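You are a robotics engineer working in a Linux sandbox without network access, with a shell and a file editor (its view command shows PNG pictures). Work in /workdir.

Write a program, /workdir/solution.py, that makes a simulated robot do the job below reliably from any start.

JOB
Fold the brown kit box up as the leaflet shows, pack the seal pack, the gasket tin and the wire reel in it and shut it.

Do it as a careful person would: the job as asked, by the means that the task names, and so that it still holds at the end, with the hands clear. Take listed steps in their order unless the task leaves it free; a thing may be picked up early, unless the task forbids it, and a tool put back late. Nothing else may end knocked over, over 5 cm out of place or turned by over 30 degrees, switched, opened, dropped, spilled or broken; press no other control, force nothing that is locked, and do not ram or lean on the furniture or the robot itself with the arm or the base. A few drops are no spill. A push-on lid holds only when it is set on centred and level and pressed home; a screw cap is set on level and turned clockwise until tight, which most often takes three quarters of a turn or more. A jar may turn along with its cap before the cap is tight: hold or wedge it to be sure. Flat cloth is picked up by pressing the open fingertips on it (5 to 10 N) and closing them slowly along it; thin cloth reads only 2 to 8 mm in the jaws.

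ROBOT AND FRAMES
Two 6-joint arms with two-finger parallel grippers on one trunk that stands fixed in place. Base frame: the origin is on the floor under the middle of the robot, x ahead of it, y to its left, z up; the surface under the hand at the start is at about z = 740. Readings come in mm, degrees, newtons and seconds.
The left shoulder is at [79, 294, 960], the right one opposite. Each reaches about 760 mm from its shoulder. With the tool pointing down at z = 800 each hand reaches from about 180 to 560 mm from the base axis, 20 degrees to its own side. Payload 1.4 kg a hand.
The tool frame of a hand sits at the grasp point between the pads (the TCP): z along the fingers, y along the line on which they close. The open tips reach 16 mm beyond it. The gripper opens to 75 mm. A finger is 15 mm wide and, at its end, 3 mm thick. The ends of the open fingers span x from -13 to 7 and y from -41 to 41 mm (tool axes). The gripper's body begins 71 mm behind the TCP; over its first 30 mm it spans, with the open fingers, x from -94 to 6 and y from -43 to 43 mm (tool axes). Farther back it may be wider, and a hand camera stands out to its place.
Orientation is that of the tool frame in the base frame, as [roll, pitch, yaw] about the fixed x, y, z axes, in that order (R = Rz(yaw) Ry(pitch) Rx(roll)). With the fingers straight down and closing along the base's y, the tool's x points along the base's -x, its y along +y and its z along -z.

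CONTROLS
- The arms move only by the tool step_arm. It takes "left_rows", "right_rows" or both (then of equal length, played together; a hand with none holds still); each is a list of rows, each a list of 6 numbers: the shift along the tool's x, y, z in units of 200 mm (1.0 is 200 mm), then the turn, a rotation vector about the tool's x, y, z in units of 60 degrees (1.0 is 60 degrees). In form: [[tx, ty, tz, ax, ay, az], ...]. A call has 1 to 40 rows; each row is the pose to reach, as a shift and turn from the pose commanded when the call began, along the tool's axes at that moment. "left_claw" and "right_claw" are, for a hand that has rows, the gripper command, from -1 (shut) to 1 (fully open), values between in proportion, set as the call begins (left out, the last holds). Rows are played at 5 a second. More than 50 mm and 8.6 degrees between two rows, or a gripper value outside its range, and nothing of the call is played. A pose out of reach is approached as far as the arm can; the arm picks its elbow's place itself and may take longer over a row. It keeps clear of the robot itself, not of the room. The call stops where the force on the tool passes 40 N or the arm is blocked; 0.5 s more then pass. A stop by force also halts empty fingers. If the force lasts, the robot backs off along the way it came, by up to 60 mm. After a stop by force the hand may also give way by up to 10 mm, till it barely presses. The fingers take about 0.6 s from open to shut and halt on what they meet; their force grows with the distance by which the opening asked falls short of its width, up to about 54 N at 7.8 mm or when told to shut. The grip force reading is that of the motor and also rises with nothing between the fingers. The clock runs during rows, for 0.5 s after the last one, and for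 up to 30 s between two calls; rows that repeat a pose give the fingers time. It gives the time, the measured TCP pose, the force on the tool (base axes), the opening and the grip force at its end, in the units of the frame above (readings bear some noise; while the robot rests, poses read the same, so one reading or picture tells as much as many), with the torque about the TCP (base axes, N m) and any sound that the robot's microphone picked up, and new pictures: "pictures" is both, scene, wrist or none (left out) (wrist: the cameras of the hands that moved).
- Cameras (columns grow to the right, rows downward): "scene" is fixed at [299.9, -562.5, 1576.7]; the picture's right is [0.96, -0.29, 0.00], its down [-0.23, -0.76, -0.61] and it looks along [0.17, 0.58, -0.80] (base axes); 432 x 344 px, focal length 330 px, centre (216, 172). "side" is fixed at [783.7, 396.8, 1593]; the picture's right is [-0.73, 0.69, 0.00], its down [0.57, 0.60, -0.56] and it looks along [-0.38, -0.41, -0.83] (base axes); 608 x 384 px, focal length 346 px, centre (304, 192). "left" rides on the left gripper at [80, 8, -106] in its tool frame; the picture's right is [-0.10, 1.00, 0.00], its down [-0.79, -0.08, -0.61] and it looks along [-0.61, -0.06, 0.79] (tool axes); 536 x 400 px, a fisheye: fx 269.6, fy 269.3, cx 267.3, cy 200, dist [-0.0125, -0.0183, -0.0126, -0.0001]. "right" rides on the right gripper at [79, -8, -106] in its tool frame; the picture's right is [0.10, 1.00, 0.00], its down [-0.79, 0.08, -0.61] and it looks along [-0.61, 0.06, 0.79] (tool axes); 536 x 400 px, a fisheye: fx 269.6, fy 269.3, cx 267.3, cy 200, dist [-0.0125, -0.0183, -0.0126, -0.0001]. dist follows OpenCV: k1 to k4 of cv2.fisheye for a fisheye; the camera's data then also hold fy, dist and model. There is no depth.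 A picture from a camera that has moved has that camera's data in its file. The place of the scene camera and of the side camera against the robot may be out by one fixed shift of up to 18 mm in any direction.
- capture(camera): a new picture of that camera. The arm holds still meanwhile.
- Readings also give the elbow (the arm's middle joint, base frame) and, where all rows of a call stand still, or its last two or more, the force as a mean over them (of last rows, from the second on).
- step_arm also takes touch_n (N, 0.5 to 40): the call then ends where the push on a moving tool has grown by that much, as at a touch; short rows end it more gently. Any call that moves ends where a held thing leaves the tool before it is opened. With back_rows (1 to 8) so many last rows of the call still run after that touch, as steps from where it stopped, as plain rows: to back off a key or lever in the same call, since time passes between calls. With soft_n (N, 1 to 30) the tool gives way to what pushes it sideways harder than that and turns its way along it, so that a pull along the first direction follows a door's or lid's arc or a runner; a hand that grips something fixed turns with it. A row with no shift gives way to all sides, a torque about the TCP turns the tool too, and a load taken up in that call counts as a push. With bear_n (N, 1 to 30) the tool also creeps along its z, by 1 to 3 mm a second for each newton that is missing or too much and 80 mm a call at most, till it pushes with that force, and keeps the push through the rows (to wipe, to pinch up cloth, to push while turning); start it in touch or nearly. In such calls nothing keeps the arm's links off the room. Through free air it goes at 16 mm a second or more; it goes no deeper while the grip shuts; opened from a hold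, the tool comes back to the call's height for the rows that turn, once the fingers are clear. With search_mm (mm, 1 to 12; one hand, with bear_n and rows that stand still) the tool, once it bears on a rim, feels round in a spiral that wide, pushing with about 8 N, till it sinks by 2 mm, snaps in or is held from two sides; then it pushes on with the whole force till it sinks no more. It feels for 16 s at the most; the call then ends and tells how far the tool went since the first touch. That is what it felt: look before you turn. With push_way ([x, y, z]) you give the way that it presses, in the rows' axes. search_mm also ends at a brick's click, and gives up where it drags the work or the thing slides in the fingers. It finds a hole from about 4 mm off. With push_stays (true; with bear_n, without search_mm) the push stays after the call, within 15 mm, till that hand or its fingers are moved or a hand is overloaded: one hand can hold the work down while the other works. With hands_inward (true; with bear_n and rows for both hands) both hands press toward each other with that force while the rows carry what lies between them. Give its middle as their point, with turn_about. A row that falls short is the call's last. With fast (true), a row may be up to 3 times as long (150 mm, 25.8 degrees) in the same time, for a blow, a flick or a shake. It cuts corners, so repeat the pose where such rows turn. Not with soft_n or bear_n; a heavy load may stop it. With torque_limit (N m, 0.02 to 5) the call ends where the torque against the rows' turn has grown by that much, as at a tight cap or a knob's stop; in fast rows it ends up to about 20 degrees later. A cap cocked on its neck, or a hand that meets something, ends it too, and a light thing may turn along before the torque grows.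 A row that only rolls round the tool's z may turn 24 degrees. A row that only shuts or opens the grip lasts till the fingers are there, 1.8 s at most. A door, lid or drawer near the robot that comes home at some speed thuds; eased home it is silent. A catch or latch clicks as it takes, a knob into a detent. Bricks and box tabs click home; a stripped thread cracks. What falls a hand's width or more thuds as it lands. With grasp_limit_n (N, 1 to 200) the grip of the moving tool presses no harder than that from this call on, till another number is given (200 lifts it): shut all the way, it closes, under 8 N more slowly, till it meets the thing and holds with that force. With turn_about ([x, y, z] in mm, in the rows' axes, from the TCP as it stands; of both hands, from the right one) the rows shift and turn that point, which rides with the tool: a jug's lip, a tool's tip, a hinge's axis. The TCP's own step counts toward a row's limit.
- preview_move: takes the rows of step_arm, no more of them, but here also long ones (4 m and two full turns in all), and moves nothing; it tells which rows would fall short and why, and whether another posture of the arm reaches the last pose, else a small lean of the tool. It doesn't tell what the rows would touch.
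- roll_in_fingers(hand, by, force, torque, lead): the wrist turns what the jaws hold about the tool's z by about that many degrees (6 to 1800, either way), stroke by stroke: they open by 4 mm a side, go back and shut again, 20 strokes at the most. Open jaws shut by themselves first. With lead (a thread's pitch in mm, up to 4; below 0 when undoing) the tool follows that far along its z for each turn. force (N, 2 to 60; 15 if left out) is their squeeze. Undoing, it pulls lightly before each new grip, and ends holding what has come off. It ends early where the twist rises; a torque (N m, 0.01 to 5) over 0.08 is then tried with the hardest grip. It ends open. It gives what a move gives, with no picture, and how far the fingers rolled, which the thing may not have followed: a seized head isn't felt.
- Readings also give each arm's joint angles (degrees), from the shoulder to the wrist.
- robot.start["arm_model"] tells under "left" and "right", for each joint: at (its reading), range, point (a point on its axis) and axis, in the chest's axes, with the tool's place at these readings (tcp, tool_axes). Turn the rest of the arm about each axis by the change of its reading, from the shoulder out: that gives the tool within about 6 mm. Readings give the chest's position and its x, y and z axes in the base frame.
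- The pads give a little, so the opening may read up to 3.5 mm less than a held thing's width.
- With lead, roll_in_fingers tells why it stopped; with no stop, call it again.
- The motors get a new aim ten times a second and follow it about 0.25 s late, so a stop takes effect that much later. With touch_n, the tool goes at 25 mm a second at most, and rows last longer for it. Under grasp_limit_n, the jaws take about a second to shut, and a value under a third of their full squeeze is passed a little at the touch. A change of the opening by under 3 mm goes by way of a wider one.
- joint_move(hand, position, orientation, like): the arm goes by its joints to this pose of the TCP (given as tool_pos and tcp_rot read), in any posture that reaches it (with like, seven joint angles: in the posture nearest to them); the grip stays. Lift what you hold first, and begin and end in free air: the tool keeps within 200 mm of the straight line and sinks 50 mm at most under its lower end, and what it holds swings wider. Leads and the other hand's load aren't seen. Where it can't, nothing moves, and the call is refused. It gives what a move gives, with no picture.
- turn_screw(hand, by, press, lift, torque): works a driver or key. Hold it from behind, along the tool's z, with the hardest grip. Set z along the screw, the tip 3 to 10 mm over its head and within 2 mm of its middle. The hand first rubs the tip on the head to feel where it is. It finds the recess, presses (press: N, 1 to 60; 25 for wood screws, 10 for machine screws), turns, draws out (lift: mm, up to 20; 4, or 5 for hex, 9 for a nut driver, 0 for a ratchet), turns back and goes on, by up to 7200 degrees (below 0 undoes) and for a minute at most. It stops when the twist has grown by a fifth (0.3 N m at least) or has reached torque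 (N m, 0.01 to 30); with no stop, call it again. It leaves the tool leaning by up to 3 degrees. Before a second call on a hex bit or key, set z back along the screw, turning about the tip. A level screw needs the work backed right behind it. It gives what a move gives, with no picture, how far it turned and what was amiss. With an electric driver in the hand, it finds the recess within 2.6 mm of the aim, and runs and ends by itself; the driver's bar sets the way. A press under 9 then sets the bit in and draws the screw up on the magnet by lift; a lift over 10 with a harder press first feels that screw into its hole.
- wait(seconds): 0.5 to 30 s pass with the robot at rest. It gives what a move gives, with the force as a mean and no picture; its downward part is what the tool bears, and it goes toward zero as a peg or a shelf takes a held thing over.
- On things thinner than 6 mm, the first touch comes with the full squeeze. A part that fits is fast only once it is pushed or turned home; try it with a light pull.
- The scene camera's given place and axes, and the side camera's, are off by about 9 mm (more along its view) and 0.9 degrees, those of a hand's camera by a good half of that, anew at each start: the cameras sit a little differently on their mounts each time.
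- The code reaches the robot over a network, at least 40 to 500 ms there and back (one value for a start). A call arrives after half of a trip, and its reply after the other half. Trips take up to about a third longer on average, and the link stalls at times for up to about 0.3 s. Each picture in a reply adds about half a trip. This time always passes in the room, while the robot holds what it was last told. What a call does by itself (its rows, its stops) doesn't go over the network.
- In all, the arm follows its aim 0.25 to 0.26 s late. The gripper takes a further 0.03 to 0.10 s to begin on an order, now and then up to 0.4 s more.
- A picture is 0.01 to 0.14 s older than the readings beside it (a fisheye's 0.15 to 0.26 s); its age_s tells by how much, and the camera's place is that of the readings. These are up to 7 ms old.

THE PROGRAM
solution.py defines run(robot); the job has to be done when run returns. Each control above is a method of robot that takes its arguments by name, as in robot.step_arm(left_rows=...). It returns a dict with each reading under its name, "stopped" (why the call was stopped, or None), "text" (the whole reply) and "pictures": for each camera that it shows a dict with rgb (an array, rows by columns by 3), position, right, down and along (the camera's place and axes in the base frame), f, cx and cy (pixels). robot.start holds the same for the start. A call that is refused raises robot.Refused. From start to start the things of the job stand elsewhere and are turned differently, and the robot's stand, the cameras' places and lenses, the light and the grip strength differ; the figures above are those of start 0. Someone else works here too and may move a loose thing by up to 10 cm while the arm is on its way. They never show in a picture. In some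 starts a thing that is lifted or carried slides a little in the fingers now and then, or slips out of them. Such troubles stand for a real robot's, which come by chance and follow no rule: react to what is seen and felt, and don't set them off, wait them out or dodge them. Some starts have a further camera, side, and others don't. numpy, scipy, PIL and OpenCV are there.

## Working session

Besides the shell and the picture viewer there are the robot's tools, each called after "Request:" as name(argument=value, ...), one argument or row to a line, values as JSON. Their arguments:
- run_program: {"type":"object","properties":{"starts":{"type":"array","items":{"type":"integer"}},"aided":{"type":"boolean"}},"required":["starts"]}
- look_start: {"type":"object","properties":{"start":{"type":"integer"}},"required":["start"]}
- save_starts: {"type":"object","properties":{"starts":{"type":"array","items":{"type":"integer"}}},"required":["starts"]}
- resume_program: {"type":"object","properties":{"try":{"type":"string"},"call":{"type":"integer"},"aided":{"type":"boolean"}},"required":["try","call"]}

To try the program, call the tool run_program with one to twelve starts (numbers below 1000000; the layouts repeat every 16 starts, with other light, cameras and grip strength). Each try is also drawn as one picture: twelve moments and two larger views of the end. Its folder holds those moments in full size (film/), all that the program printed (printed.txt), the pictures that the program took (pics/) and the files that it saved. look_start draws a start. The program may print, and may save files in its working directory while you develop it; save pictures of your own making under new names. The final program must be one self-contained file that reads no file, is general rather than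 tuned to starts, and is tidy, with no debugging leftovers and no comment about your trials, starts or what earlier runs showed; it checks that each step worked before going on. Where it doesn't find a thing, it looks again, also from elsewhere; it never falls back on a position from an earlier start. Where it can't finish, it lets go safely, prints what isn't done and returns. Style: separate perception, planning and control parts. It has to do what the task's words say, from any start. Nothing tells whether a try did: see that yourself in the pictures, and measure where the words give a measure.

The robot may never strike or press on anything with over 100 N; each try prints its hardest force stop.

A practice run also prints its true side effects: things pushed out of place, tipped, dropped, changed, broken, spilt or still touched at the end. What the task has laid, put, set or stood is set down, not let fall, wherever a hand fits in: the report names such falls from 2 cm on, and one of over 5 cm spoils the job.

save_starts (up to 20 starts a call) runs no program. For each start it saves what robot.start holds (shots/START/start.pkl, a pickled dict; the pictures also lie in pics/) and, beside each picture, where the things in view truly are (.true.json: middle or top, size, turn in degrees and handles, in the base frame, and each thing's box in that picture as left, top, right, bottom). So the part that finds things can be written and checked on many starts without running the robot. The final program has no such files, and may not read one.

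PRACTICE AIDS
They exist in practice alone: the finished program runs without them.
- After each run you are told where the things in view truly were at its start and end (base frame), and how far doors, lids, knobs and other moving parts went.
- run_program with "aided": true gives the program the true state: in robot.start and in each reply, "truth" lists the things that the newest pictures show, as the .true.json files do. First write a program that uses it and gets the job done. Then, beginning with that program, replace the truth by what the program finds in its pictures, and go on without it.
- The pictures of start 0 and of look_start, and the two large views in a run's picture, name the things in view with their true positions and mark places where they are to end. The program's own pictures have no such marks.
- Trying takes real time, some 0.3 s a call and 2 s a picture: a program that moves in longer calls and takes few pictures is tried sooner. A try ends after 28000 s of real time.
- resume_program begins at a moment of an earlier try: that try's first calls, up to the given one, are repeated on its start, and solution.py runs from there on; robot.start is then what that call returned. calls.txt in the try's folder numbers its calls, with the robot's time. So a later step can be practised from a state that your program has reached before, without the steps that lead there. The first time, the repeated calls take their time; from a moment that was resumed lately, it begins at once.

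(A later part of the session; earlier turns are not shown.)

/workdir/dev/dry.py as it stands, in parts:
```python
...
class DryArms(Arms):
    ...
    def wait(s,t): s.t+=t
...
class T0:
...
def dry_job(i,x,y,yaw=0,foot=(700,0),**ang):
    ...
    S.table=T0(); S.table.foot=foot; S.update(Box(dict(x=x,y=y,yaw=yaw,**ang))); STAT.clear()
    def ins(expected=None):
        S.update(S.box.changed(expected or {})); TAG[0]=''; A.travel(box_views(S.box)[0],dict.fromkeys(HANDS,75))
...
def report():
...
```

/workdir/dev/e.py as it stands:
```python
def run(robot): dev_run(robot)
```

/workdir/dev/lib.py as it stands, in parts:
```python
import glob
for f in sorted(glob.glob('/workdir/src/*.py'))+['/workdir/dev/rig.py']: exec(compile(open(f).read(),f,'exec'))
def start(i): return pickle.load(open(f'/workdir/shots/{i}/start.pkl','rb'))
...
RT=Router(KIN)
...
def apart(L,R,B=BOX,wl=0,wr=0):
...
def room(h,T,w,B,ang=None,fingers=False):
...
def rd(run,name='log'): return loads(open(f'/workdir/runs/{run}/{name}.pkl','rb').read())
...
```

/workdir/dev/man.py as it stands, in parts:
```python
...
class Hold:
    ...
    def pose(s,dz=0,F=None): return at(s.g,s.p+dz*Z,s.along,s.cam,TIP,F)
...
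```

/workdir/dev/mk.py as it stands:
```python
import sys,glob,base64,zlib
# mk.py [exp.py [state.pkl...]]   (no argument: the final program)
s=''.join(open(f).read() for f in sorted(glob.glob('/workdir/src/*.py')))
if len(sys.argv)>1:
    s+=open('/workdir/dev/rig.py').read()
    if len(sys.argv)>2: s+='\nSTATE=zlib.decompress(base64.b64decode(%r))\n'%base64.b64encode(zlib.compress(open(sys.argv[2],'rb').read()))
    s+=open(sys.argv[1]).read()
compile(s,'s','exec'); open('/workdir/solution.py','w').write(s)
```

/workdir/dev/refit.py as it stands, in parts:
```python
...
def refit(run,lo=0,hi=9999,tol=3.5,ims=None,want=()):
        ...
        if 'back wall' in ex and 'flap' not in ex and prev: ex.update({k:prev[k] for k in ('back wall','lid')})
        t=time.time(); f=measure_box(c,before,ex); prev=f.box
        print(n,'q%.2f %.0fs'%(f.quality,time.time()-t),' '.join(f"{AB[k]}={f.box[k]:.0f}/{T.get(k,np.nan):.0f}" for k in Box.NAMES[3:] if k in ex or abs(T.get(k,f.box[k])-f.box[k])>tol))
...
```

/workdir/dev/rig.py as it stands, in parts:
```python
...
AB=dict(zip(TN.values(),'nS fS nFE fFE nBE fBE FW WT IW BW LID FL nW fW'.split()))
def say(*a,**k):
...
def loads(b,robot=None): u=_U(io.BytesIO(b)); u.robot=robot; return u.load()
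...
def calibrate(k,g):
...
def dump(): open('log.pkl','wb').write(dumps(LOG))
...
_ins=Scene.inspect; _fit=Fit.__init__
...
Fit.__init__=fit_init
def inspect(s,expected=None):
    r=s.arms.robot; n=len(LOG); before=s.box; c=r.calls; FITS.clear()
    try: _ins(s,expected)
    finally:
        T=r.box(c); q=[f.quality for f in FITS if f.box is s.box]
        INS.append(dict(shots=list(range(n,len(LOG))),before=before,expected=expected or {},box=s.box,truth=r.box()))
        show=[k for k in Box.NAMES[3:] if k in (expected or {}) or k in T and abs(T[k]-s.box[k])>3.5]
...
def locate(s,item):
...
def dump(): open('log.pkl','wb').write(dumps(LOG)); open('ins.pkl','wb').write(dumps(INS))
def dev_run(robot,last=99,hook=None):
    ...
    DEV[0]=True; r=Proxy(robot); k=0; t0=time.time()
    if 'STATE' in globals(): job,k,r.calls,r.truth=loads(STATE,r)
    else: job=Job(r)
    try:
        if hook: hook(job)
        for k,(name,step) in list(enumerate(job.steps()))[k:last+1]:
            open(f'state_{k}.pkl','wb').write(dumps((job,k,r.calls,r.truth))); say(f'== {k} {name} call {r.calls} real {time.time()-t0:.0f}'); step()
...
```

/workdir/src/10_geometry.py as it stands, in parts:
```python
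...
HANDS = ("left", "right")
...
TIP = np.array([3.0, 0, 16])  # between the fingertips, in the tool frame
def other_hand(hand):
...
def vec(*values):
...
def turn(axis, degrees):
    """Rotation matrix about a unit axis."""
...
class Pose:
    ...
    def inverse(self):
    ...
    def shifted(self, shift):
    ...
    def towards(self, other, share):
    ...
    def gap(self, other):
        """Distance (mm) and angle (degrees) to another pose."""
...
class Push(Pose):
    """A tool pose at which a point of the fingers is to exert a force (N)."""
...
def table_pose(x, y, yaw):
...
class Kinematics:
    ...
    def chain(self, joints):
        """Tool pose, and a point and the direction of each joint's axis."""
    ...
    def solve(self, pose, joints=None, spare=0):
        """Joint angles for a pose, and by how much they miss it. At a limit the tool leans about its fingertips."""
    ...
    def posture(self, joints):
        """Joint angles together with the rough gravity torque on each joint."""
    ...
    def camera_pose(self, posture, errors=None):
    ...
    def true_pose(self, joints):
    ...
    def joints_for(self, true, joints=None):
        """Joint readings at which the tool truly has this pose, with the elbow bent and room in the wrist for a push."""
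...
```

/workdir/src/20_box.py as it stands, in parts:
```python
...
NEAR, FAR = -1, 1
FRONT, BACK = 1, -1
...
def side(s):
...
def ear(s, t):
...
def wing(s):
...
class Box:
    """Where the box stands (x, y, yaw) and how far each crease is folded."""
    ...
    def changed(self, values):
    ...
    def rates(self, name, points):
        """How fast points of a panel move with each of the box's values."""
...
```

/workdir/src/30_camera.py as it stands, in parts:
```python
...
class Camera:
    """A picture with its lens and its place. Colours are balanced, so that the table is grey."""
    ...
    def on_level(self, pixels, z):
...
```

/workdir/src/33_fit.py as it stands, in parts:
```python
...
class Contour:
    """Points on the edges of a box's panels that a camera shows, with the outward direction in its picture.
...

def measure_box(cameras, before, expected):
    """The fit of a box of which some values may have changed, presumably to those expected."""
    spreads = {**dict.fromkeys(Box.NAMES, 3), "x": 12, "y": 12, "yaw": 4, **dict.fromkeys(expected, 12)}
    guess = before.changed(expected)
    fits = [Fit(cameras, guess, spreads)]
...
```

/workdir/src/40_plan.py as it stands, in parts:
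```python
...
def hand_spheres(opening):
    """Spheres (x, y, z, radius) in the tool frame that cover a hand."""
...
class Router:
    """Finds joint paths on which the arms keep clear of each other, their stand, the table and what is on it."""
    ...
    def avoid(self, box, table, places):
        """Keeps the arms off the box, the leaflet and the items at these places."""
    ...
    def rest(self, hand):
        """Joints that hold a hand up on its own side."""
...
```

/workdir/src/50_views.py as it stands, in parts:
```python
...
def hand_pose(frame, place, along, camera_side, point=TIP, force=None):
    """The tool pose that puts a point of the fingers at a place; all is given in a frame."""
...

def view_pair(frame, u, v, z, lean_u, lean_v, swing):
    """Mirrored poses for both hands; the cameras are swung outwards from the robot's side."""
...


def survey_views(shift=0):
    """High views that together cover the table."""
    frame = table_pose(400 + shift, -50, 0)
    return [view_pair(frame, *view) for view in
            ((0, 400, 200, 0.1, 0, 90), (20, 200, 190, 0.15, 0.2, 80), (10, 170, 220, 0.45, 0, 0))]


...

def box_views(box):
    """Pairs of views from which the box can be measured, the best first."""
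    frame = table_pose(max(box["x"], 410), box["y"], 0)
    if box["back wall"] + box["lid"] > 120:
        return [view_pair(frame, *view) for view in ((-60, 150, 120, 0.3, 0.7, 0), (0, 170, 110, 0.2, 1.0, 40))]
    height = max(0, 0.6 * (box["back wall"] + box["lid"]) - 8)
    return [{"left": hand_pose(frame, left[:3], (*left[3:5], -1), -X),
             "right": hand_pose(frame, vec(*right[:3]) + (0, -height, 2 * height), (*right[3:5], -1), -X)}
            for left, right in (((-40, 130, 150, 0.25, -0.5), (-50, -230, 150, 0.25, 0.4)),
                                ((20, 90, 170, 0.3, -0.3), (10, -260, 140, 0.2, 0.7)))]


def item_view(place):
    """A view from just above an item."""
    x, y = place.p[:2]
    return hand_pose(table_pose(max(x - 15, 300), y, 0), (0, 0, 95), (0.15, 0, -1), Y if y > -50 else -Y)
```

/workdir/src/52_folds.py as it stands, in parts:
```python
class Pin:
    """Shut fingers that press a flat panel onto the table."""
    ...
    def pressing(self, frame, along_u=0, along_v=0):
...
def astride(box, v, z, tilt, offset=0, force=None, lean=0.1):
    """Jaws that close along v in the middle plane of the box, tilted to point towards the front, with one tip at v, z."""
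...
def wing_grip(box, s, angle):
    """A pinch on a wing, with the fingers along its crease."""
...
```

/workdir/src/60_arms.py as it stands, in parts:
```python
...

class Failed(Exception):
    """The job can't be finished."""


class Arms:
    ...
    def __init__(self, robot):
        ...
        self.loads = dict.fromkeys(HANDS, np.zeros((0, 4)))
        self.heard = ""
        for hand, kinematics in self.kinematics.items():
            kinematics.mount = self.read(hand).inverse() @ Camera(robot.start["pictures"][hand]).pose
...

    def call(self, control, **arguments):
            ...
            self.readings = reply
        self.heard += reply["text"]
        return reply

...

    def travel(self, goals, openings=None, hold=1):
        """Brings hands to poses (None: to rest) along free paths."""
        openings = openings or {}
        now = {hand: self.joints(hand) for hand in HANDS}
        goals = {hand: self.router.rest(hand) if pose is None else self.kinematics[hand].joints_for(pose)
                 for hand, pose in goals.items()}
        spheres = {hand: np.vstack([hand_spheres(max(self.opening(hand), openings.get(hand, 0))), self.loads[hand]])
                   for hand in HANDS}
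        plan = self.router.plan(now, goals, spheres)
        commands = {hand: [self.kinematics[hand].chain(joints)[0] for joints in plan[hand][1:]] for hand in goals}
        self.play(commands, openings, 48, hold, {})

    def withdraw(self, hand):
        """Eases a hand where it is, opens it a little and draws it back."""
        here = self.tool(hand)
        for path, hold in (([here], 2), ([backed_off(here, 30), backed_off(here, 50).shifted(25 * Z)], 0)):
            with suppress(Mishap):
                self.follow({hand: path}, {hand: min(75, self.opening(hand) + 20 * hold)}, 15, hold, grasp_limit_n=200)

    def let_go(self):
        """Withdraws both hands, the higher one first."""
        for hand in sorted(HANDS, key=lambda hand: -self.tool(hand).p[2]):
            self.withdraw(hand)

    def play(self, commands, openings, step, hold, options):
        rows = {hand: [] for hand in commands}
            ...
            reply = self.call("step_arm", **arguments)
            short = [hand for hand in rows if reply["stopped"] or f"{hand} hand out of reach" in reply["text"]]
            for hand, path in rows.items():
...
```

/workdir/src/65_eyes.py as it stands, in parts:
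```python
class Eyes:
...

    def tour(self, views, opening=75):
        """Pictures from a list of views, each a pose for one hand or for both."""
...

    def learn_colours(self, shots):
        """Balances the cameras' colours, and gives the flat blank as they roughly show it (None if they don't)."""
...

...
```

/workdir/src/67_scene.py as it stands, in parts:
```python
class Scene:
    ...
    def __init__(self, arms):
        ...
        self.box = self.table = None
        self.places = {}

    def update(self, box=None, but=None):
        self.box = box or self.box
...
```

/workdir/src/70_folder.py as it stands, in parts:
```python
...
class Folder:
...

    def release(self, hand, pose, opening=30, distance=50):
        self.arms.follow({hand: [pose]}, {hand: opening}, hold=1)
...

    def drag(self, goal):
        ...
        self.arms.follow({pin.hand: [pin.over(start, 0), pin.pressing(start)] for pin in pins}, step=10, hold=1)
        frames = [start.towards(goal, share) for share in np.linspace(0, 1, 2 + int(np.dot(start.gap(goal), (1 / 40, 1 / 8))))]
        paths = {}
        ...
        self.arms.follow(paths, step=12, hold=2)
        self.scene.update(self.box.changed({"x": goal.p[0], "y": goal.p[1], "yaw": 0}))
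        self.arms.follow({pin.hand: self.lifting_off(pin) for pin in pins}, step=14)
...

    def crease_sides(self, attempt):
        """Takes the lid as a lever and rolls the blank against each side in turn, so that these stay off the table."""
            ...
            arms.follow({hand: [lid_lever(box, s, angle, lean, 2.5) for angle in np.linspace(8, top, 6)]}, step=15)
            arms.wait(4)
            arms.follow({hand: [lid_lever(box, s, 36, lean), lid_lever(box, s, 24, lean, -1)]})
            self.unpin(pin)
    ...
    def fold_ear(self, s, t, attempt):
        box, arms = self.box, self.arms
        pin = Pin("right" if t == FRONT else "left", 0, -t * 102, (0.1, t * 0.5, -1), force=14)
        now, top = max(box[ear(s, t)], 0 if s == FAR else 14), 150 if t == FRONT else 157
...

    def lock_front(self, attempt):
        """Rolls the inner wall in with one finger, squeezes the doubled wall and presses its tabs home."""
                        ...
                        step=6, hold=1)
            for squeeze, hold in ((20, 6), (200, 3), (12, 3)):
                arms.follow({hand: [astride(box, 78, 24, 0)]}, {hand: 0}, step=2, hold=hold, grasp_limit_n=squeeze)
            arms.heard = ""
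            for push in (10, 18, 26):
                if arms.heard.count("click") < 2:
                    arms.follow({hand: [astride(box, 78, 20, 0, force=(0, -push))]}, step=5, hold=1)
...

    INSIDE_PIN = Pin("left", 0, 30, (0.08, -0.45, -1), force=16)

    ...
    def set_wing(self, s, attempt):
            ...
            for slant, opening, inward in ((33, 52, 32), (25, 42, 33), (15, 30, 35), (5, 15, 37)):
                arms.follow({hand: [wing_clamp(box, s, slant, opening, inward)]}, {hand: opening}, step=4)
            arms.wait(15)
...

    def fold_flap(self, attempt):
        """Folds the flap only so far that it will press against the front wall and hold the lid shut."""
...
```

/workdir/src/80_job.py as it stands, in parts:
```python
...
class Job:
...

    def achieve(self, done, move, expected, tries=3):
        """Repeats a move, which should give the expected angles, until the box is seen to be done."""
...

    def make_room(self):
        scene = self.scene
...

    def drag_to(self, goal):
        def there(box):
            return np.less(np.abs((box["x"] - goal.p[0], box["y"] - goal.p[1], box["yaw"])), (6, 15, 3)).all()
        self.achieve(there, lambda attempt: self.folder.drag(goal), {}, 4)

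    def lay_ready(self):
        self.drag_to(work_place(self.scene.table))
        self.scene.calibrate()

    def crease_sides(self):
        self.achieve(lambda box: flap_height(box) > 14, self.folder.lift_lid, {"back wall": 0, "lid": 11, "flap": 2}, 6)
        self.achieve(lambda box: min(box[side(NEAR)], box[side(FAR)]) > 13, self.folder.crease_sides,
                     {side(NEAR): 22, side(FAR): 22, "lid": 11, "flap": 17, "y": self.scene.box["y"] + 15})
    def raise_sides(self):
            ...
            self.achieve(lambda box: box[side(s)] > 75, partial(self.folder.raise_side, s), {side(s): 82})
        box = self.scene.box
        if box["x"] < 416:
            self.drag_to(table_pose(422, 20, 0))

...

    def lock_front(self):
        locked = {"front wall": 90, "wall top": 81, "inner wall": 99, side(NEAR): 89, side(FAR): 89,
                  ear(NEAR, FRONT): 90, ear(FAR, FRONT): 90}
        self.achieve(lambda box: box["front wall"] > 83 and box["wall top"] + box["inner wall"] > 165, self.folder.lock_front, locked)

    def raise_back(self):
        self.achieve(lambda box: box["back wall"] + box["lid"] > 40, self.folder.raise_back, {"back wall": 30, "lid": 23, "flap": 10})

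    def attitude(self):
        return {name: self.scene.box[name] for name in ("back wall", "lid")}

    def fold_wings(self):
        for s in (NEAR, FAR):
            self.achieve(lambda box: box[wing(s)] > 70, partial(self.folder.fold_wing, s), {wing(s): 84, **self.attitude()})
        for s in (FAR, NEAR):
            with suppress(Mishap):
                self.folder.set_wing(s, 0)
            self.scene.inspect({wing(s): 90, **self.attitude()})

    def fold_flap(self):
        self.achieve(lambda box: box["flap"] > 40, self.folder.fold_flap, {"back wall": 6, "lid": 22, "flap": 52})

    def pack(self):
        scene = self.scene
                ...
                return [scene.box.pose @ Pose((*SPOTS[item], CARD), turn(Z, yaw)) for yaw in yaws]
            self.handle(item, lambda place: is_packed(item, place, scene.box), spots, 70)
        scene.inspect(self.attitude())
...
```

View /workdir/v/a.png

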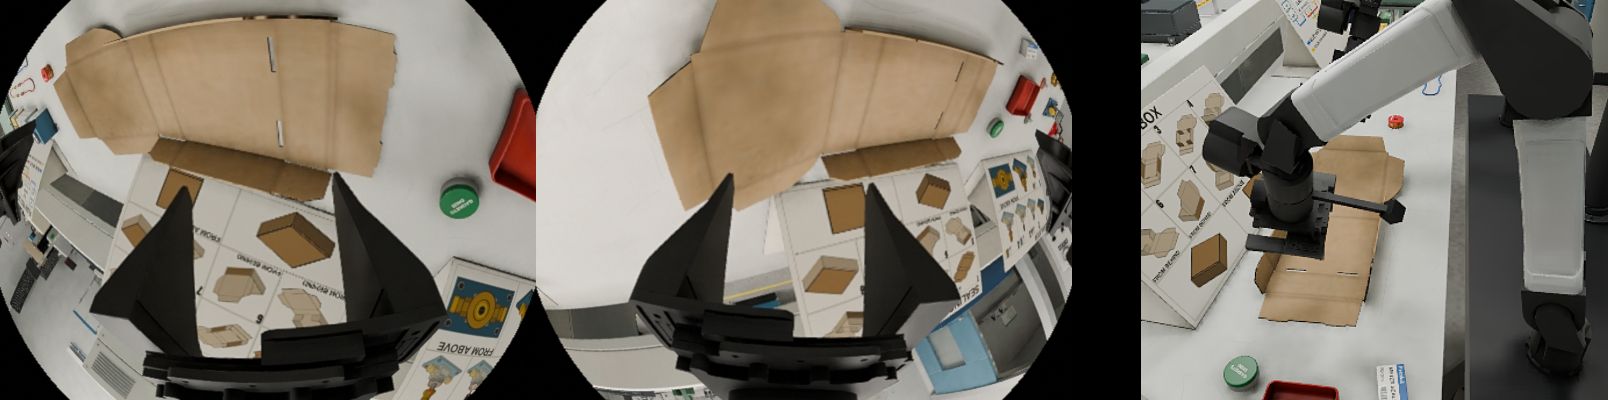

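```bash
cd /workdir; cat > dev/views.py <<'E'
exec(open('/workdir/dev/lib.py').read())
job,*_=rd('056_start12','state_4'); K=job.arms.kinematics; RT=Router(K); pics=start(12)['pictures']
sides={'near side':80,'far side':80}; ears={ear(s,t):87 for s in(-1,1) for t in(-1,1)}; lid0={'lid':11,'flap':17}
lock={**ears,'near side':89,'far side':89,'front wall':90,'wall top':80,'inner wall':99}
W={'near wing':87,'far wing':85}
ST={'base':[({'lid':11,'flap':1},['lid']),({**lid0,'near side':22,'far side':22},list(sides)),({**lid0,**sides},list(sides)+list(ears)),({**lid0,**sides,**ears},list(ears)+list(sides)+['front wall']),
  ({**lid0,**sides,**ears,'front wall':52,'wall top':35},['front wall']),({**lid0,**lock},['front wall','lid'])],
 'lid':[({**lock,'back wall':30,'lid':23,'flap':-2},['back wall','lid','flap']+list(W)),({**lock,'back wall':20,'lid':20,'flap':-2,**W},['back wall','lid','flap']+list(W)),({**lock,'back wall':6,'lid':22,'flap':52,**W},['back wall','lid','flap']+list(W))],
 'shut':[({**lock,'back wall':88,'lid':94,'flap':85,**W},['back wall','lid']),({**lock,'back wall':88,'lid':80,'flap':60,**W},['back wall','lid','flap']),({**lock,'back wall':70,'lid':55,'flap':52,**W},['back wall','lid','flap']+list(W))]}
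XS={'base':(385,425,465),'lid':(412,460),'shut':(412,460)}
def pose_of(p,x,y=20): return hand_pose(table_pose(x,y,0),p[:3],(p[3],p[4],-1),turn(Z,p[5])@-X)
n=len(Box.NAMES)
def info(hand,p,kind):
    out=[];bodies=[]
    for x in XS[kind]:
        P=pose_of(p,x); q=K[hand].joints_for(P); d,a=K[hand].true_pose(q).gap(P)
        if d>5 or a>8 or (K[hand].limits[:,1]-q).min()<1 : return None
        body=RT.body(hand,q,hand_spheres(75)); bodies.append(body)
        cam=Camera(pics[hand],K[hand].camera_pose(K[hand].posture(q))); k=np.linalg.norm(body[0]-cam.pose.p,axis=1)>body[1]+25; cam.robot=body[0][k],body[1][k]
        class T: foot=(x+150,0)
        for ang,names in ST[kind]:
            box=Box(dict(ang,x=x,y=20)); RT.avoid(box,T,{})
            if RT.room(body)<25: return None
            c=Contour(cam,box,cam.pose); S=np.zeros((len(c.points),n+6))
            for name in set(c.names):
                own=c.names==name; S[own,:n]=(box.rates(name,c.points[own])*c.gains[own]).sum(-1).T
            S[:,n:]=-np.hstack([c.gains*1.5,np.radians(np.cross(c.points-cam.pose.p,c.gains))*.3])
            w=np.where(c.contrast!=0,.3,1)/(2.5**2+(1.5*np.linalg.norm(c.gains,axis=1))**2)
            back=cam.on_level(c.pixels,740); w*=np.where((back[:,0]>x+150)&(back[:,0]>c.points[:,0])|(c.points[:,2]>cam.pose.p[2]-20),.25,1)
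            H=S.T*w@S; out.append(H[:n,:n]-H[:n,n:]@np.linalg.solve(H[n:,n:]+np.eye(6),H[n:,:n]))
    return np.array(out),bodies
def priors(kind):
    P=[];Wt=[]
    for x in XS[kind]:
        for ang,names in ST[kind]:
            sp={**dict.fromkeys(Box.NAMES,3),'x':12,'y':12,'yaw':4,**dict.fromkeys(names,12)}
            P.append(np.diag([1/sp[k]**2 for k in Box.NAMES])); Wt.append([{'x':4,'y':4,'yaw':10}.get(k,1.*(k in names)) for k in Box.NAMES])
    return np.array(P),np.array(Wt)
def cost(H,PW): return (np.diagonal(np.linalg.inv(H+PW[0]),axis1=1,axis2=2)*PW[1]).sum(1).mean()
if __name__=='__main__':
    kind=sys.argv[1]; rng=np.random.default_rng(1); PW=priors(kind); C={}
    for hand in HANDS:
        m=1 if hand=='left' else -1; C[hand]=[]; t=time.time()
        while time.time()-t<100:
            v={'base':(rng.uniform(20,220),rng.uniform(-300,-60)),'lid':(rng.uniform(-120,150),rng.uniform(-420,-200)),'shut':(rng.uniform(40,240),rng.uniform(-260,-40))}[kind][m<0]
            p=np.array([round(rng.uniform(-140,60),-1),round(v,-1),round(rng.uniform(90,260),-1),round(rng.uniform(-.2,.6),1),round(-m*rng.uniform(-.2,.9),1),round(-m*rng.uniform(-30,100),-1)])
            r=info(hand,p,kind)
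            if r: C[hand].append((p,*r))
    print(kind,len(C['left']),len(C['right']))
    H0=0
    for rep in range(2):
        R=sorted((cost(a[1]+b[1]+H0,PW),i,j) for i,a in enumerate(C['left']) for j,b in enumerate(C['right']))
        good=[r for r in R[:300] if min(RT.apart(a,b) for a,b in zip(C['left'][r[1]][2],C['right'][r[2]][2]))>60][:5]
        for c,i,j in good: print('%.1f'%c,C['left'][i][0],C['right'][j][0])
        H0=H0+.5*(C['left'][good[0][1]][1]+C['right'][good[0][2]][1])
    pickle.dump(C,open(f'/tmp/views_{kind}.pkl','wb'))
E
export OMP_NUM_THREADS=1 OPENBLAS_NUM_THREADS=1; (python3 dev/views.py base > /tmp/vb.txt 2>&1 &) ; python3 dev/views.py lid; python3 dev/views.py shut; cat /tmp/vb.txt
```

```text
lid 584 529
27.8 [-100.  -110.   100.     0.3   -0.5   10. ] [  40.  -240.   250.     0.4    0.6  100. ]
28.1 [-100.  -110.   100.     0.3   -0.5   10. ] [  30.  -250.   210.     0.     0.4   90. ]
28.1 [ -50.  -120.   110.     0.5   -0.7   20. ] [  40.  -240.   250.     0.4    0.6  100. ]
28.2 [ -50.  -120.   110.     0.5   -0.7   20. ] [  60.  -210.   220.     0.1    0.2   80. ]
28.3 [ -50.  -120.   110.     0.5   -0.7   20. ] [  30.  -250.   210.     0.     0.4   90. ]
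18.0 [-40.   60.  110.    0.1  -0.3 -40. ] [  50.  -220.   220.     0.6    0.6   80. ]
18.0 [-80.   80.   90.    0.2  -0.9 -90. ] [  50.  -220.   220.     0.6    0.6   80. ]
18.0 [-80.   80.   90.    0.2  -0.9 -90. ] [  10.  -320.   210.     0.     0.7  100. ]
18.0 [-80.   80.   90.    0.2  -0.9 -90. ] [  30.  -320.   180.    -0.     0.5   60. ]
18.1 [-90.   20.  110.   -0.2  -0.7 -70. ] [  50.  -220.   220.     0.6    0.6   80. ]
Still running in the background as job /tmp/bash_jobs.1000/6d673641ce15 (pid 7221).
```

```bash
cd /workdir; python3 - <<'E'
import re
p='src/60_arms.py'; s=open(p).read()
s=s.replace('''class Failed(Exception):''','''class Slipped(Mishap):
    """The robot stopped because what the jaws held has left them."""


class Failed(Exception):''')
s=s.replace('''        self.heard = ""
        for hand, kin''','''        self.adrift = set()
        self.heard = ""
        for hand, kin''')
old=s[s.index('    def travel('):s.index('    def withdraw(')]
new='''    def travel(self, goals, openings=None, hold=1):
        """Brings hands to poses (None: to rest) along free paths. Jaws close as they set out, and open when they arrive."""
        closing = {hand: width for hand, width in (openings or {}).items() if width < self.opening(hand) + 3}
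        opening = {hand: width for hand, width in (openings or {}).items() if hand not in closing}
        now = {hand: self.joints(hand) for hand in HANDS}
        goals = {hand: self.router.rest(hand) if pose is None else self.kinematics[hand].joints_for(pose)
                 for hand, pose in goals.items()}
        spheres = {hand: np.vstack([hand_spheres(closing.get(hand, self.opening(hand))), self.loads[hand]]) for hand in HANDS}
        plan = self.router.plan(now, goals, spheres)
        commands = {hand: [self.kinematics[hand].chain(joints)[0] for joints in plan[hand][1:]] for hand in goals}
        self.play(commands, closing, 48, 0 if opening else hold, {})
        for hand in self.adrift & set(goals):
            self.anchor(hand)
        if opening:
            self.follow(dict.fromkeys(opening, []), opening, hold=max(hold, 2))

    def anchor(self, hand):
        """Rows count from the last command, which a stop leaves uncertain. This commands a hand's pose outright."""
        pose = self.commanded[hand]
        with suppress(self.robot.Refused):
            self.call("joint_move", hand=hand, position=pose.p.tolist(), like=list(self.readings[hand + "_joint angles"]),
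                      orientation=Rotation.from_matrix(pose.R).as_euler("xyz", degrees=True).tolist())
            self.adrift.discard(hand)

'''
s=s.replace(old,new)
old=s[s.index('            short = [hand for hand in rows if reply'):]
new='''            self.commanded.update({hand: path[first:first + 40][-1] for hand, path in rows.items()})
            short = [hand for hand in HANDS if reply["stopped"] or f"{hand} hand out of reach" in reply["text"]]
            if short:
                self.commanded.update({hand: self.read(hand) for hand in short})
                self.adrift.update(short)
                raise (Slipped if "left the tool" in reply["text"] else Mishap)(reply["stopped"] or "out of reach")
'''
s=s.replace(old,new)
open(p,'w').write(s)
p='src/65_eyes.py'; s=open(p).read()
old=s[s.index('    def tour('):s.index('    def learn_colours')]
new='''    def tour(self, views):
        """Pictures from a list of views. Each has a pose for both hands, or None for one that is to keep out of the way."""
        shots = []
        for poses in views:
            self.arms.travel(poses, dict.fromkeys(poses, 75), hold=2)
            shots += [self.shoot(hand) for hand, pose in poses.items() if pose]
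        return shots

'''
s=s.replace(old,new); open(p,'w').write(s)
E
cat /tmp/bash_jobs.1000/6d673641ce15/stdout; cat /tmp/vb.txt; grep -n "joint_move" -r runs/*/calls.txt | head -3
```

```text
lid 584 529
27.8 [-100.  -110.   100.     0.3   -0.5   10. ] [  40.  -240.   250.     0.4    0.6  100. ]
28.1 [-100.  -110.   100.     0.3   -0.5   10. ] [  30.  -250.   210.     0.     0.4   90. ]
28.1 [ -50.  -120.   110.     0.5   -0.7   20. ] [  40.  -240.   250.     0.4    0.6  100. ]
28.2 [ -50.  -120.   110.     0.5   -0.7   20. ] [  60.  -210.   220.     0.1    0.2   80. ]
28.3 [ -50.  -120.   110.     0.5   -0.7   20. ] [  30.  -250.   210.     0.     0.4   90. ]
18.0 [-40.   60.  110.    0.1  -0.3 -40. ] [  50.  -220.   220.     0.6    0.6   80. ]
18.0 [-80.   80.   90.    0.2  -0.9 -90. ] [  50.  -220.   220.     0.6    0.6   80. ]
18.0 [-80.   80.   90.    0.2  -0.9 -90. ] [  10.  -320.   210.     0.     0.7  100. ]
18.0 [-80.   80.   90.    0.2  -0.9 -90. ] [  30.  -320.   180.    -0.     0.5   60. ]
18.1 [-90.   20.  110.   -0.2  -0.7 -70. ] [  50.  -220.   220.     0.6    0.6   80. ]
base 256 219
21.3 [-100.   130.   110.     0.1   -0.4  -20. ] [ 50.  -70.   90.    0.1   0.2  70. ]
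21.4 [-90.  150.  140.    0.6  -0.2 -10. ] [ 50.  -70.   90.    0.1   0.2  70. ]
21.5 [-40.  120.  100.   -0.1  -0.5   0. ] [ 50.  -70.   90.    0.1   0.2  70. ]
21.9 [-60.  130.  120.    0.   -0.6 -10. ] [ 50.  -70.   90.    0.1   0.2  70. ]
21.9 [-60.  110.   90.   -0.1  -0.1 -10. ] [  40.  -100.    90.     0.6    0.2   90. ]
14.2 [ 30.  140.  120.   -0.1  -0.7 -50. ] [ -80.  -150.   100.     0.2    0.1  -10. ]
14.3 [ 20.  110.  130.    0.3   0.  -70. ] [ -80.  -150.   100.     0.2    0.1  -10. ]
14.3 [ 20.  110.  140.   -0.   -0.6 -60. ] [ -80.  -150.   100.     0.2    0.1  -10. ]
14.4 [ 10.  190.  110.   -0.2  -0.9  20. ] [ -80.  -150.   100.     0.2    0.1  -10. ]
14.4 [ 10.   40.  120.   -0.2  -0.3 -30. ] [ -80.  -150.   100.     0.2    0.1  -10. ]
```

```bash
cd /workdir; tail -11 /tmp/bash_jobs.1000/6d673641ce15/stdout; cat > /tmp/a.py <<'E'
import sys; sys.argv=['x']; __name__='m'
exec(open('/workdir/dev/views.py').read())
def ev(kind,*ps):
    H=0; B=[]
    for k,p in enumerate(ps):
        r=info(HANDS[k%2],vec(*p),kind)
        if r is None: print(kind,p,'bad'); return
        H=H+r[0]*(1 if len(ps)==2 else .6); B.append(r[1])
    PW=priors(kind); D=np.sqrt(np.diagonal(np.linalg.inv(H+PW[0]),axis1=1,axis2=2))
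    ns=len(ST[kind]); print(kind,ps,'%.1f'%cost(H,PW),'apart',[round(min(RT.apart(a,b) for a,b in zip(B[k],B[k+1]))) for k in range(0,len(B),2)])
    print('   ',' | '.join(' '.join(f'{AB[nm]}{D[j::ns,Box.NAMES.index(nm)].max():.1f}' for nm in names) for j,(a,names) in enumerate(ST[kind])))
ev('base',(-40,130,150,.25,-.5,0),(-50,-230,150,.25,.4,0))
ev('base',(-90,130,120,.1,-.4,-20),(40,-110,110,.1,.2,70))
ev('base',(-90,130,120,.1,-.4,-20),(30,-150,130,.1,.3,70))
ev('base',(-70,130,130,0,-.5,-10),(30,-150,130,.1,.3,70))
ev('base',(-70,130,130,0,-.5,-10),(30,-150,130,.1,.3,70),(20,130,130,0,-.5,-60),(-80,-160,110,.2,.1,-10))
ev('base',(20,130,130,0,-.5,-60),(-80,-160,110,.2,.1,-10))
ev('lid',(-80,-70,120,.3,-.6,10),(30,-270,220,.1,.4,90))
ev('lid',(-80,30,110,.1,-.6,-40),(30,-290,220,.1,.5,80))
ev('lid',(-80,-70,120,.3,-.6,10),(30,-270,220,.1,.4,90),(-60,60,110,.1,-.5,-60),(30,-320,180,0,.5,60))
E
python3 /tmp/a.py
```

```text
base 256 219
21.3 [-100.   130.   110.     0.1   -0.4  -20. ] [ 50.  -70.   90.    0.1   0.2  70. ]
21.4 [-90.  150.  140.    0.6  -0.2 -10. ] [ 50.  -70.   90.    0.1   0.2  70. ]
21.5 [-40.  120.  100.   -0.1  -0.5   0. ] [ 50.  -70.   90.    0.1   0.2  70. ]
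21.9 [-60.  130.  120.    0.   -0.6 -10. ] [ 50.  -70.   90.    0.1   0.2  70. ]
21.9 [-60.  110.   90.   -0.1  -0.1 -10. ] [  40.  -100.    90.     0.6    0.2   90. ]
14.2 [ 30.  140.  120.   -0.1  -0.7 -50. ] [ -80.  -150.   100.     0.2    0.1  -10. ]
14.3 [ 20.  110.  130.    0.3   0.  -70. ] [ -80.  -150.   100.     0.2    0.1  -10. ]
14.3 [ 20.  110.  140.   -0.   -0.6 -60. ] [ -80.  -150.   100.     0.2    0.1  -10. ]
14.4 [ 10.  190.  110.   -0.2  -0.9  20. ] [ -80.  -150.   100.     0.2    0.1  -10. ]
14.4 [ 10.   40.  120.   -0.2  -0.3 -30. ] [ -80.  -150.   100.     0.2    0.1  -10. ]
base ((-40, 130, 150, 0.25, -0.5, 0), (-50, -230, 150, 0.25, 0.4, 0)) 25.8 apart [284]
    LID2.0 | nS1.9 fS2.8 | nS1.1 fS2.5 nBE1.3 nFE1.1 fBE2.5 fFE2.3 | nBE2.3 nFE1.7 fBE2.1 fFE1.6 nS1.0 fS1.5 FW1.7 | FW1.0 | FW0.9 LID1.7
base ((-90, 130, 120, 0.1, -0.4, -20), (40, -110, 110, 0.1, 0.2, 70)) 22.7 apart [105]
    LID2.0 | nS1.7 fS2.6 | nS1.0 fS1.1 nBE1.2 nFE1.0 fBE1.3 fFE1.7 | nBE1.8 nFE1.8 fBE1.7 fFE1.8 nS1.0 fS1.0 FW1.7 | FW1.0 | FW1.1 LID1.8
base ((-90, 130, 120, 0.1, -0.4, -20), (30, -150, 130, 0.1, 0.3, 70)) 23.7 apart [148]
    LID1.9 | nS1.7 fS2.6 | nS1.0 fS1.2 nBE1.1 nFE1.0 fBE1.3 fFE1.9 | nBE2.2 nFE1.9 fBE2.0 fFE1.8 nS1.0 fS1.0 FW1.8 | FW1.0 | FW1.1 LID1.7
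base ((-70, 130, 130, 0, -0.5, -10), (30, -150, 130, 0.1, 0.3, 70)) 24.3 apart [162]
    LID1.9 | nS1.9 fS2.7 | nS1.0 fS1.2 nBE1.1 nFE1.1 fBE1.4 fFE1.8 | nBE2.2 nFE1.9 fBE2.3 fFE1.7 nS0.9 fS1.0 FW1.9 | FW1.1 | FW1.0 LID1.8
base ((-70, 130, 130, 0, -0.5, -10), (30, -150, 130, 0.1, 0.3, 70), (20, 130, 130, 0, -0.5, -60), (-80, -160, 110, 0.2, 0.1, -10)) 19.0 apart [162, 192]
    LID1.9 | nS1.5 fS2.4 | nS0.8 fS1.1 nBE1.1 nFE1.0 fBE1.6 fFE1.3 | nBE1.7 nFE1.7 fBE2.5 fFE1.5 nS0.7 fS0.9 FW1.6 | FW0.6 | FW0.9 LID1.7
base ((20, 130, 130, 0, -0.5, -60), (-80, -160, 110, 0.2, 0.1, -10)) 23.9 apart [192]
    LID2.0 | nS1.5 fS2.6 | nS0.8 fS1.3 nBE1.2 nFE1.1 fBE2.8 fFE1.3 | nBE1.7 nFE1.9 fBE3.4 fFE1.6 nS0.8 fS1.0 FW1.5 | FW0.5 | FW1.0 LID1.9
lid ((-80, -70, 120, 0.3, -0.6, 10), (30, -270, 220, 0.1, 0.4, 90)) 29.5 apart [164]
    BW1.0 LID1.1 FL1.8 nW1.5 fW1.8 | BW1.3 LID1.7 FL1.7 nW1.4 fW2.0 | BW1.4 LID1.7 FL1.7 nW1.3 fW1.5
lid ((-80, 30, 110, 0.1, -0.6, -40), (30, -290, 220, 0.1, 0.5, 80)) 32.1 apart [232]
    BW1.0 LID1.2 FL2.2 nW1.8 fW2.2 | BW1.6 LID2.1 FL1.8 nW2.0 fW1.9 | BW1.7 LID2.1 FL1.9 nW1.8 fW1.7
lid ((-80, -70, 120, 0.3, -0.6, 10), (30, -270, 220, 0.1, 0.4, 90), (-60, 60, 110, 0.1, -0.5, -60), (30, -320, 180, 0, 0.5, 60)) 24.1 apart [164, 273]
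    BW0.8 LID0.9 FL1.9 nW1.6 fW1.9 | BW0.9 LID1.1 FL1.4 nW1.3 fW1.7 | BW1.4 LID1.7 FL1.7 nW1.4 fW1.6
```

```bash
cd /workdir; sed -n 12,24p /tmp/bash_jobs.1000/6d673641ce15/stdout
```

```text
shut 736 700
19.6 [ 30.   90.  130.   -0.   -0.4 -80. ] [ -40.  -100.   170.     0.2    0.3  -30. ]
20.0 [ 30.   90.  130.   -0.   -0.4 -80. ] [ -90.  -130.   170.     0.1   -0.   -30. ]
20.3 [ 30.   90.  130.   -0.   -0.4 -80. ] [-80.  -90.  180.    0.1   0.  -20. ]
20.3 [ 30.   90.  130.   -0.   -0.4 -80. ] [ -20.  -110.   180.     0.1    0.3  -20. ]
20.5 [ 30.  150.  120.   -0.1  -0.8 -90. ] [ -40.  -100.   170.     0.2    0.3  -30. ]
12.4 [ 30.  150.  120.   -0.1  -0.8 -90. ] [ -10.  -110.   120.    -0.1    0.5  -20. ]
12.5 [ 30.   90.  130.   -0.   -0.4 -80. ] [ -10.  -110.   120.    -0.1    0.5  -20. ]
12.6 [ 30.   90.  130.   -0.   -0.4 -80. ] [ -10.  -100.   140.     0.1    0.8  -20. ]
12.7 [ 30.  150.  120.   -0.1  -0.8 -90. ] [ -10.  -100.   140.     0.1    0.8  -20. ]
12.8 [ 60.  110.  140.    0.2  -0.5 -60. ] [ -10.  -110.   120.    -0.1    0.5  -20. ]
base 256 219
21.3 [-100.   130.   110.     0.1   -0.4  -20. ] [ 50.  -70.   90.    0.1   0.2  70. ]
```

```bash
cd /workdir; python3 - <<'E'
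def sub(p,a,b,n=1):
    s=open(p).read(); assert s.count(a)>=1,(p,a); open(p,'w').write(s.replace(a,b) if n==0 else s.replace(a,b,n))
def between(p,a,b,new):
    s=open(p).read(); i=s.index(a); j=s.index(b,i) if b else len(s); open(p,'w').write(s[:i]+new+s[j:])
between('src/50_views.py','def view_pair','def survey_views','''def view(frame, u, v, z, lean_u, lean_v, swing):
    """A pose for looking; the camera is swung anticlockwise from the robot's side of the hand."""
    return hand_pose(frame, (u, v, z), (lean_u, lean_v, -1), turn(Z, swing) @ -X)


def view_pair(frame, u, v, z, lean_u, lean_v, swing):
    """Mirrored poses for both hands, leaning inwards and with the cameras swung outwards."""
    return {hand: view(frame, u, m * v, z, lean_u, -m * lean_v, -m * swing) for hand, m in zip(HANDS, (1, -1))}


''')
sub('src/50_views.py','view_pair(frame, *view) for view in','view_pair(frame, *values) for values in',0)
between('src/50_views.py','def box_views','def item_view','''def box_views(box):
    """Pairs of views from which the box can be measured, the best first."""
    if box["back wall"] + box["lid"] > 100:
        pairs = (((30, 110, 140, 0, -0.5, -80), (-40, -130, 180, 0.15, 0.3, -30)),
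                 ((-60, 150, 120, 0.3, -0.7, 0), (-10, -150, 130, 0, 0.5, -20)))
    elif box["back wall"] + box["lid"] > 22:
        pairs = (((-80, -60, 125, 0.3, -0.6, 10), (30, -270, 220, 0.1, 0.4, 90)),
                 ((-60, 60, 110, 0.1, -0.5, -60), (30, -320, 190, 0, 0.5, 60)))
    else:
        pairs = (((-90, 130, 125, 0.1, -0.4, -20), (30, -130, 120, 0.1, 0.25, 70)),
                 ((20, 130, 130, 0, -0.5, -60), (-80, -160, 110, 0.2, 0.1, -10)))
    frame = table_pose(np.clip(box["x"], 385, 470), box["y"], 0)
    return [{hand: view(frame, *values) for hand, values in zip(HANDS, pair)} for pair in pairs]


''')
sub('src/33_fit.py','''def measure_box(cameras, before, expected):
    """The fit of a box of which some values may have changed, presumably to those expected."""
    spreads = {**dict.fromkeys(Box.NAMES, 3), "x": 12, "y": 12, "yaw": 4, **dict.fromkeys(expected, 12)}
''','''def measure_box(cameras, before, expected, fixed):
    """The fit of a box of which some values may have changed, presumably to those expected, and some are fixed."""
    spreads = {name: 3 for name in Box.NAMES if name not in fixed}
    spreads.update({"x": 12, "y": 12, "yaw": 4, **dict.fromkeys(expected, 12)})
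''')
between('src/67_scene.py','    def inspect(',None,'''    def inspect(self, expected=None, done=None):
        """Measures the box. Some of its values may have changed, presumably to those expected.

        If it does not look done at first sight, it gets a second look from elsewhere.
        """
        before, expected, cameras = self.box, expected or {}, []
        self.update(before.changed(expected))
        for poses in box_views(self.box) + survey_views()[1:]:
            cameras += [self.eyes.develop(shot) for shot in self.eyes.tour([poses])]
            fit = measure_box(cameras, before, expected, self.fixed)
            if fit.quality > 0.7 - 0.04 * len(cameras):
                self.update(fit.box)
                if done is None or done(fit.box) or len(cameras) > 2:
                    return
        raise Failed("the box is not in a state that can be made out")
''')
sub('src/67_scene.py','''        self.places = {}
''','''        self.places = {}
        self.fixed = ()
''')
p='src/70_folder.py'
between(p,'        frames = [start.towards(goal','        self.scene.update(self.box.changed({"x"','''        aims = {pin: goal(start.inverse()(self.arms.tool(pin.hand)(TIP))) for pin in pins}
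        frames = [start.towards(goal, share) for share in np.linspace(0, 1, 2 + int(np.dot(start.gap(goal), (1 / 40, 1 / 8))))]
        paths = {}
        for pin in pins:
            way = goal(pin.place) - start(pin.place)
            friction = 1.9 * way / max(np.linalg.norm(way), 8)
            paths[pin.hand] = [pin.pressing(frame, *(friction @ frame.R)[:2]) for frame in frames]
        for _ in range(4):
            self.arms.follow(paths, step=12, hold=1)
            lags = {pin.hand: (aim - self.arms.tool(pin.hand)(TIP)) * (1, 1, 0) for pin, aim in aims.items()}
            paths = {hand: [Push(path[-1].shifted(lags[hand].clip(-10, 10)), path[-1].force)] for hand, path in paths.items()}
            if np.abs(list(lags.values())).max() < 3:
                break
''')
sub(p,'''            arms.heard = ""
            for push in (10, 18, 26):
                if arms.heard.count("click") < 2:''','''            for push in (12, 20, 27):
                if not self.tabs_home():''')
sub(p,'((20, 6), (200, 3), (12, 3))','((20, 6), (200, 3), (15, 3))')
sub(p,'''                arms.follow({hand: [astride(box, 78, 24, 0)]}, {hand: 0}, step=2, hold=hold, grasp_limit_n=squeeze)''','''                self.squeeze(pin, astride(box, 78, 24, 0), 0, step=2, hold=hold, grasp_limit_n=squeeze)''')
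sub(p,'''        box, arms = self.box, self.arms
        with self.pinned(Pin("right", -20, -35, (0.1, 0.62, -1), force=20), astride''','''        box, arms, pin = self.box, self.arms, Pin("right", -20, -35, (0.1, 0.62, -1), force=20)
        arms.clicks = 0
        with self.pinned(pin, astride''')
sub(p,'''    INSIDE_PIN =''','''    def tabs_home(self):
        return self.arms.clicks >= 2

    def press_tabs(self, v):
        """Presses on top of the doubled wall, over its inner half."""
        box, arms, hand = self.box, self.arms, "left"
        above, contact = astride(box, v, 80, -5), astride(box, v, 53, -5)
        arms.travel({hand: above, other_hand(hand): None}, {hand: 0})
        with suppress(Mishap):
            arms.follow({hand: [contact, Push(contact, -24 * Z)]}, step=8, hold=2)
        arms.follow({hand: [contact, above]}, step=12)

    INSIDE_PIN =''')
sub(p,'''    def release(''','''    def squeeze(self, pin, pose, opening, **options):
        """Closes the jaws on card that gives way. The robot may take that for a slip, and slacken both hands."""
        for _ in range(3):
            with suppress(Slipped):
                return self.arms.follow({pin.other: [pose], pin.hand: [pin.pressing(self.box.pose)]}, {pin.other: opening}, **options)

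    def release(''')
sub(p,'arms.follow({hand: [wing_clamp(box, s, slant, opening, inward)]}, {hand: opening}, step=4)','self.squeeze(self.INSIDE_PIN, wing_clamp(box, s, slant, opening, inward), opening, step=4)')
sub(p,'''            arms.wait(4)
            arms.follow({hand: [wing_grip(box, s, angle) for angle in (120, 100, 85)]}''','''            arms.wait(4 if s == FAR else 12)
            arms.follow({hand: [wing_grip(box, s, angle) for angle in (120, 100, 85)]}''')
p='src/60_arms.py'
sub(p,'self.heard = ""','self.clicks = 0')
sub(p,'self.heard += reply["text"]','self.clicks += reply["text"].count("click")')
p='src/80_job.py'
between(p,'    def achieve(','    def make_room','''    def attempt(self, done, move, expected, attempt=0):
        """Makes a move, which should give the expected angles, and looks at the result."""
        try:
            move(attempt)
        except Mishap:
            self.arms.let_go()
        self.scene.inspect(expected, done)

    def improve(self, done, move, expected, tries):
        """Repeats a move until the box is seen to be done, and tells whether it is."""
        for attempt in range(tries):
            if not done(self.scene.box):
                self.attempt(done, move, expected, attempt)
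        return done(self.scene.box)

    def achieve(self, done, move, expected, tries=3):
        if not self.improve(done, move, expected, tries):
            raise Failed(f"it did not work in {tries} tries")

    def handle(self, item, done, targets, height):
        """Moves an item until it has been set down and is seen to lie well."""
        set_down = True
        for _ in range(5):
            if set_down and done(self.scene.places[item]):
                return
            set_down = False
            with suppress(Mishap):
                self.packer.move(item, targets(), height)
                set_down = True
            self.scene.locate(item)
        if not done(self.scene.places[item]):
            raise Failed(f"the {item.name} could not be moved")

''')
between(p,'    def drag_to','    def crease_sides','''    def drag_to(self, goal):
        def there(box, leeway=1):
            return np.less(np.abs((box["x"] - goal.p[0], box["y"] - goal.p[1], box["yaw"])), leeway * vec(6, 15, 3)).all()
        self.improve(there, lambda attempt: self.folder.drag(goal), {}, 3)
        if not there(self.scene.box, 2.5):
            raise Failed("the blank does not slide to its place")

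    def lay_ready(self):
        self.drag_to(work_place(self.scene.table))
        self.scene.calibrate()

''')
sub(p,'''        box = self.scene.box
        if box["x"] < 416:
            self.drag_to(table_pose(422, 20, 0))''','''        if self.scene.box["x"] < 410:
            self.drag_to(table_pose(416, 15, 0))''')
between(p,'    def lock_front','    def fold_flap','''    def lock_front(self):
        scene, folder = self.scene, self.folder
        locked = {"front wall": 90, "wall top": 80, "inner wall": 99, ear(NEAR, FRONT): 90, ear(FAR, FRONT): 90}
        self.achieve(lambda box: box["front wall"] > 83 and box["wall top"] + box["inner wall"] > 155, folder.lock_front,
                     {**locked, side(NEAR): 89, side(FAR): 89})
        scene.fixed = tuple(locked)
        scene.update(scene.box.changed(locked))
        self.achieve(lambda box: folder.tabs_home(), lambda attempt: folder.press_tabs((76, 74, 78, 72)[attempt]), {}, 4)

    def raise_back(self):
        self.achieve(lambda box: box["back wall"] + box["lid"] > 40, self.folder.raise_back, {"back wall": 29, "lid": 23, "flap": -2})

    def attitude(self):
        return {name: self.scene.box[name] for name in ("back wall", "lid")}

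    def fold_wings(self):
        for s in (NEAR, FAR):
            self.achieve(lambda box: box[wing(s)] > 70, partial(self.folder.fold_wing, s), {wing(s): 84, **self.attitude()})
        self.attempt(None, partial(self.folder.set_wing, FAR), {wing(FAR): 88, **self.attitude()})
        for s in (FAR, NEAR):
            self.improve(lambda box: box[wing(s)] > 83, partial(self.folder.set_wing, s), {wing(s): 88, **self.attitude()}, 2)

''')
sub(p,'spots, 70)','spots, 72)')
p='dev/rig.py'
sub(p,'def inspect(s,expected=None):','def inspect(s,expected=None,done=None):')
sub(p,'try: _ins(s,expected)','try: _ins(s,expected,done)')
sub(p,"expected=expected or {},box","expected=expected or {},fixed=s.fixed,box")
sub(p,"    if 'STATE' in globals(): job,k,r.calls,r.truth=loads(STATE,r)\n    else: job=Job(r)","""    if 'STATE' in globals():
        job,k,r.calls,r.truth=loads(STATE,r); fresh=Job(r)
        for a,b in ((job.arms,fresh.arms),(job.scene,fresh.scene),(job.folder,fresh.folder),(job.packer,fresh.packer),(job,fresh)):
            for n,v in vars(b).items(): vars(a).setdefault(n,v)
    else: job=Job(r)""")
sub('dev/dry.py','def ins(expected=None):','def ins(expected=None,done=None):')
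sub('dev/refit.py','measure_box(c,before,ex)',"measure_box(c,before,ex,i.get('fixed',()))")
open('dev/rig.py','a').write('''_anchor=Arms.anchor
def anchor(s,h):
    g=s.read(h).gap(s.commanded[h]); _anchor(s,h); say('  anchor',h,vec(*g),vec(*s.read(h).gap(s.commanded[h])),h in s.adrift)
Arms.anchor=anchor
_travel=Arms.travel
def travel(s,goals,*a,**k):
    _travel(s,goals,*a,**k)
    for h in goals:
        g=s.read(h).gap(s.commanded[h])
        if g[0]>8 or g[1]>4: say('  GAP',s.robot.calls,h,vec(*g))
Arms.travel=travel
''')
E
grep -n "click" runs/056_start1/calls.txt | head; cat > /tmp/a.py <<'E'
exec(open('/workdir/dev/dry.py').read())
sides={'near side':80,'far side':80}; ears={ear(s,t):87 for s in(-1,1) for t in(-1,1)}; lid0={'lid':11,'flap':17}
lock={**ears,'near side':89,'far side':89,'front wall':90,'wall top':80,'inner wall':99}; W={'near wing':87,'far wing':85}
for x in (385,420,470):
  for st in ({},{**sides,**lid0,**ears,'front wall':52,'wall top':35},{**lock,'back wall':30,'lid':23,**W},{**lock,'back wall':6,'lid':22,'flap':52,**W},{**lock,'back wall':88,'lid':94,'flap':85,**W},{**lock,'back wall':70,'lid':55,'flap':52,**W}):
    if x==385 and st.get('back wall'): continue
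    j=dry_job(12,x,25,foot=(x+135,0),**st)
    for v in box_views(j.scene.box): j.arms.travel(v,dict.fromkeys(HANDS,75))
    print(x,st.get('back wall'),end=''); report()
E
python3 /tmp/a.py
```

```text
385 None385 None420 None420 None420 30420 6420 88420 70470 None470 None470 30470 6470 88470 70
```

```bash
cd /workdir; cat > dev/ed.py <<'E'
def sub(p,a,b,n=1):
    p='/workdir/'+p; s=open(p).read(); assert s.count(a)>=1,(p,a); open(p,'w').write(s.replace(a,b) if n==0 else s.replace(a,b,n))
def between(p,a,b,new):
    p='/workdir/'+p; s=open(p).read(); i=s.index(a); j=s.index(b,i) if b else len(s); open(p,'w').write(s[:i]+new+s[j:])
E
python3 - <<'E'
exec(open('/workdir/dev/ed.py').read())
sub('src/70_folder.py','        arms.clicks = 0\n','')
sub('src/80_job.py','''        self.achieve(lambda box: box["front wall"] > 83 and box["wall top"] + box["inner wall"] > 155, folder.lock_front,
                     {**locked, side(NEAR): 89, side(FAR): 89})''','''        self.achieve(lambda box: folder.tabs_home() or (box["front wall"] > 83 and box["wall top"] + box["inner wall"] > 155),
                     folder.lock_front, {**locked, side(NEAR): 89, side(FAR): 89})''')
sub('src/80_job.py','''        self.achieve(lambda box: folder.tabs_home(), lambda attempt: folder.press_tabs((76, 74, 78, 72)[attempt]), {}, 4)''','''        if not self.improve(lambda box: folder.tabs_home(), lambda attempt: folder.press_tabs((76, 74, 78, 72)[attempt]), {}, 4):
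            print("The tabs of the inner wall were not heard to click home.")''')
E
python3 dev/mk.py dev/e.py
```

```text
(no output)
```

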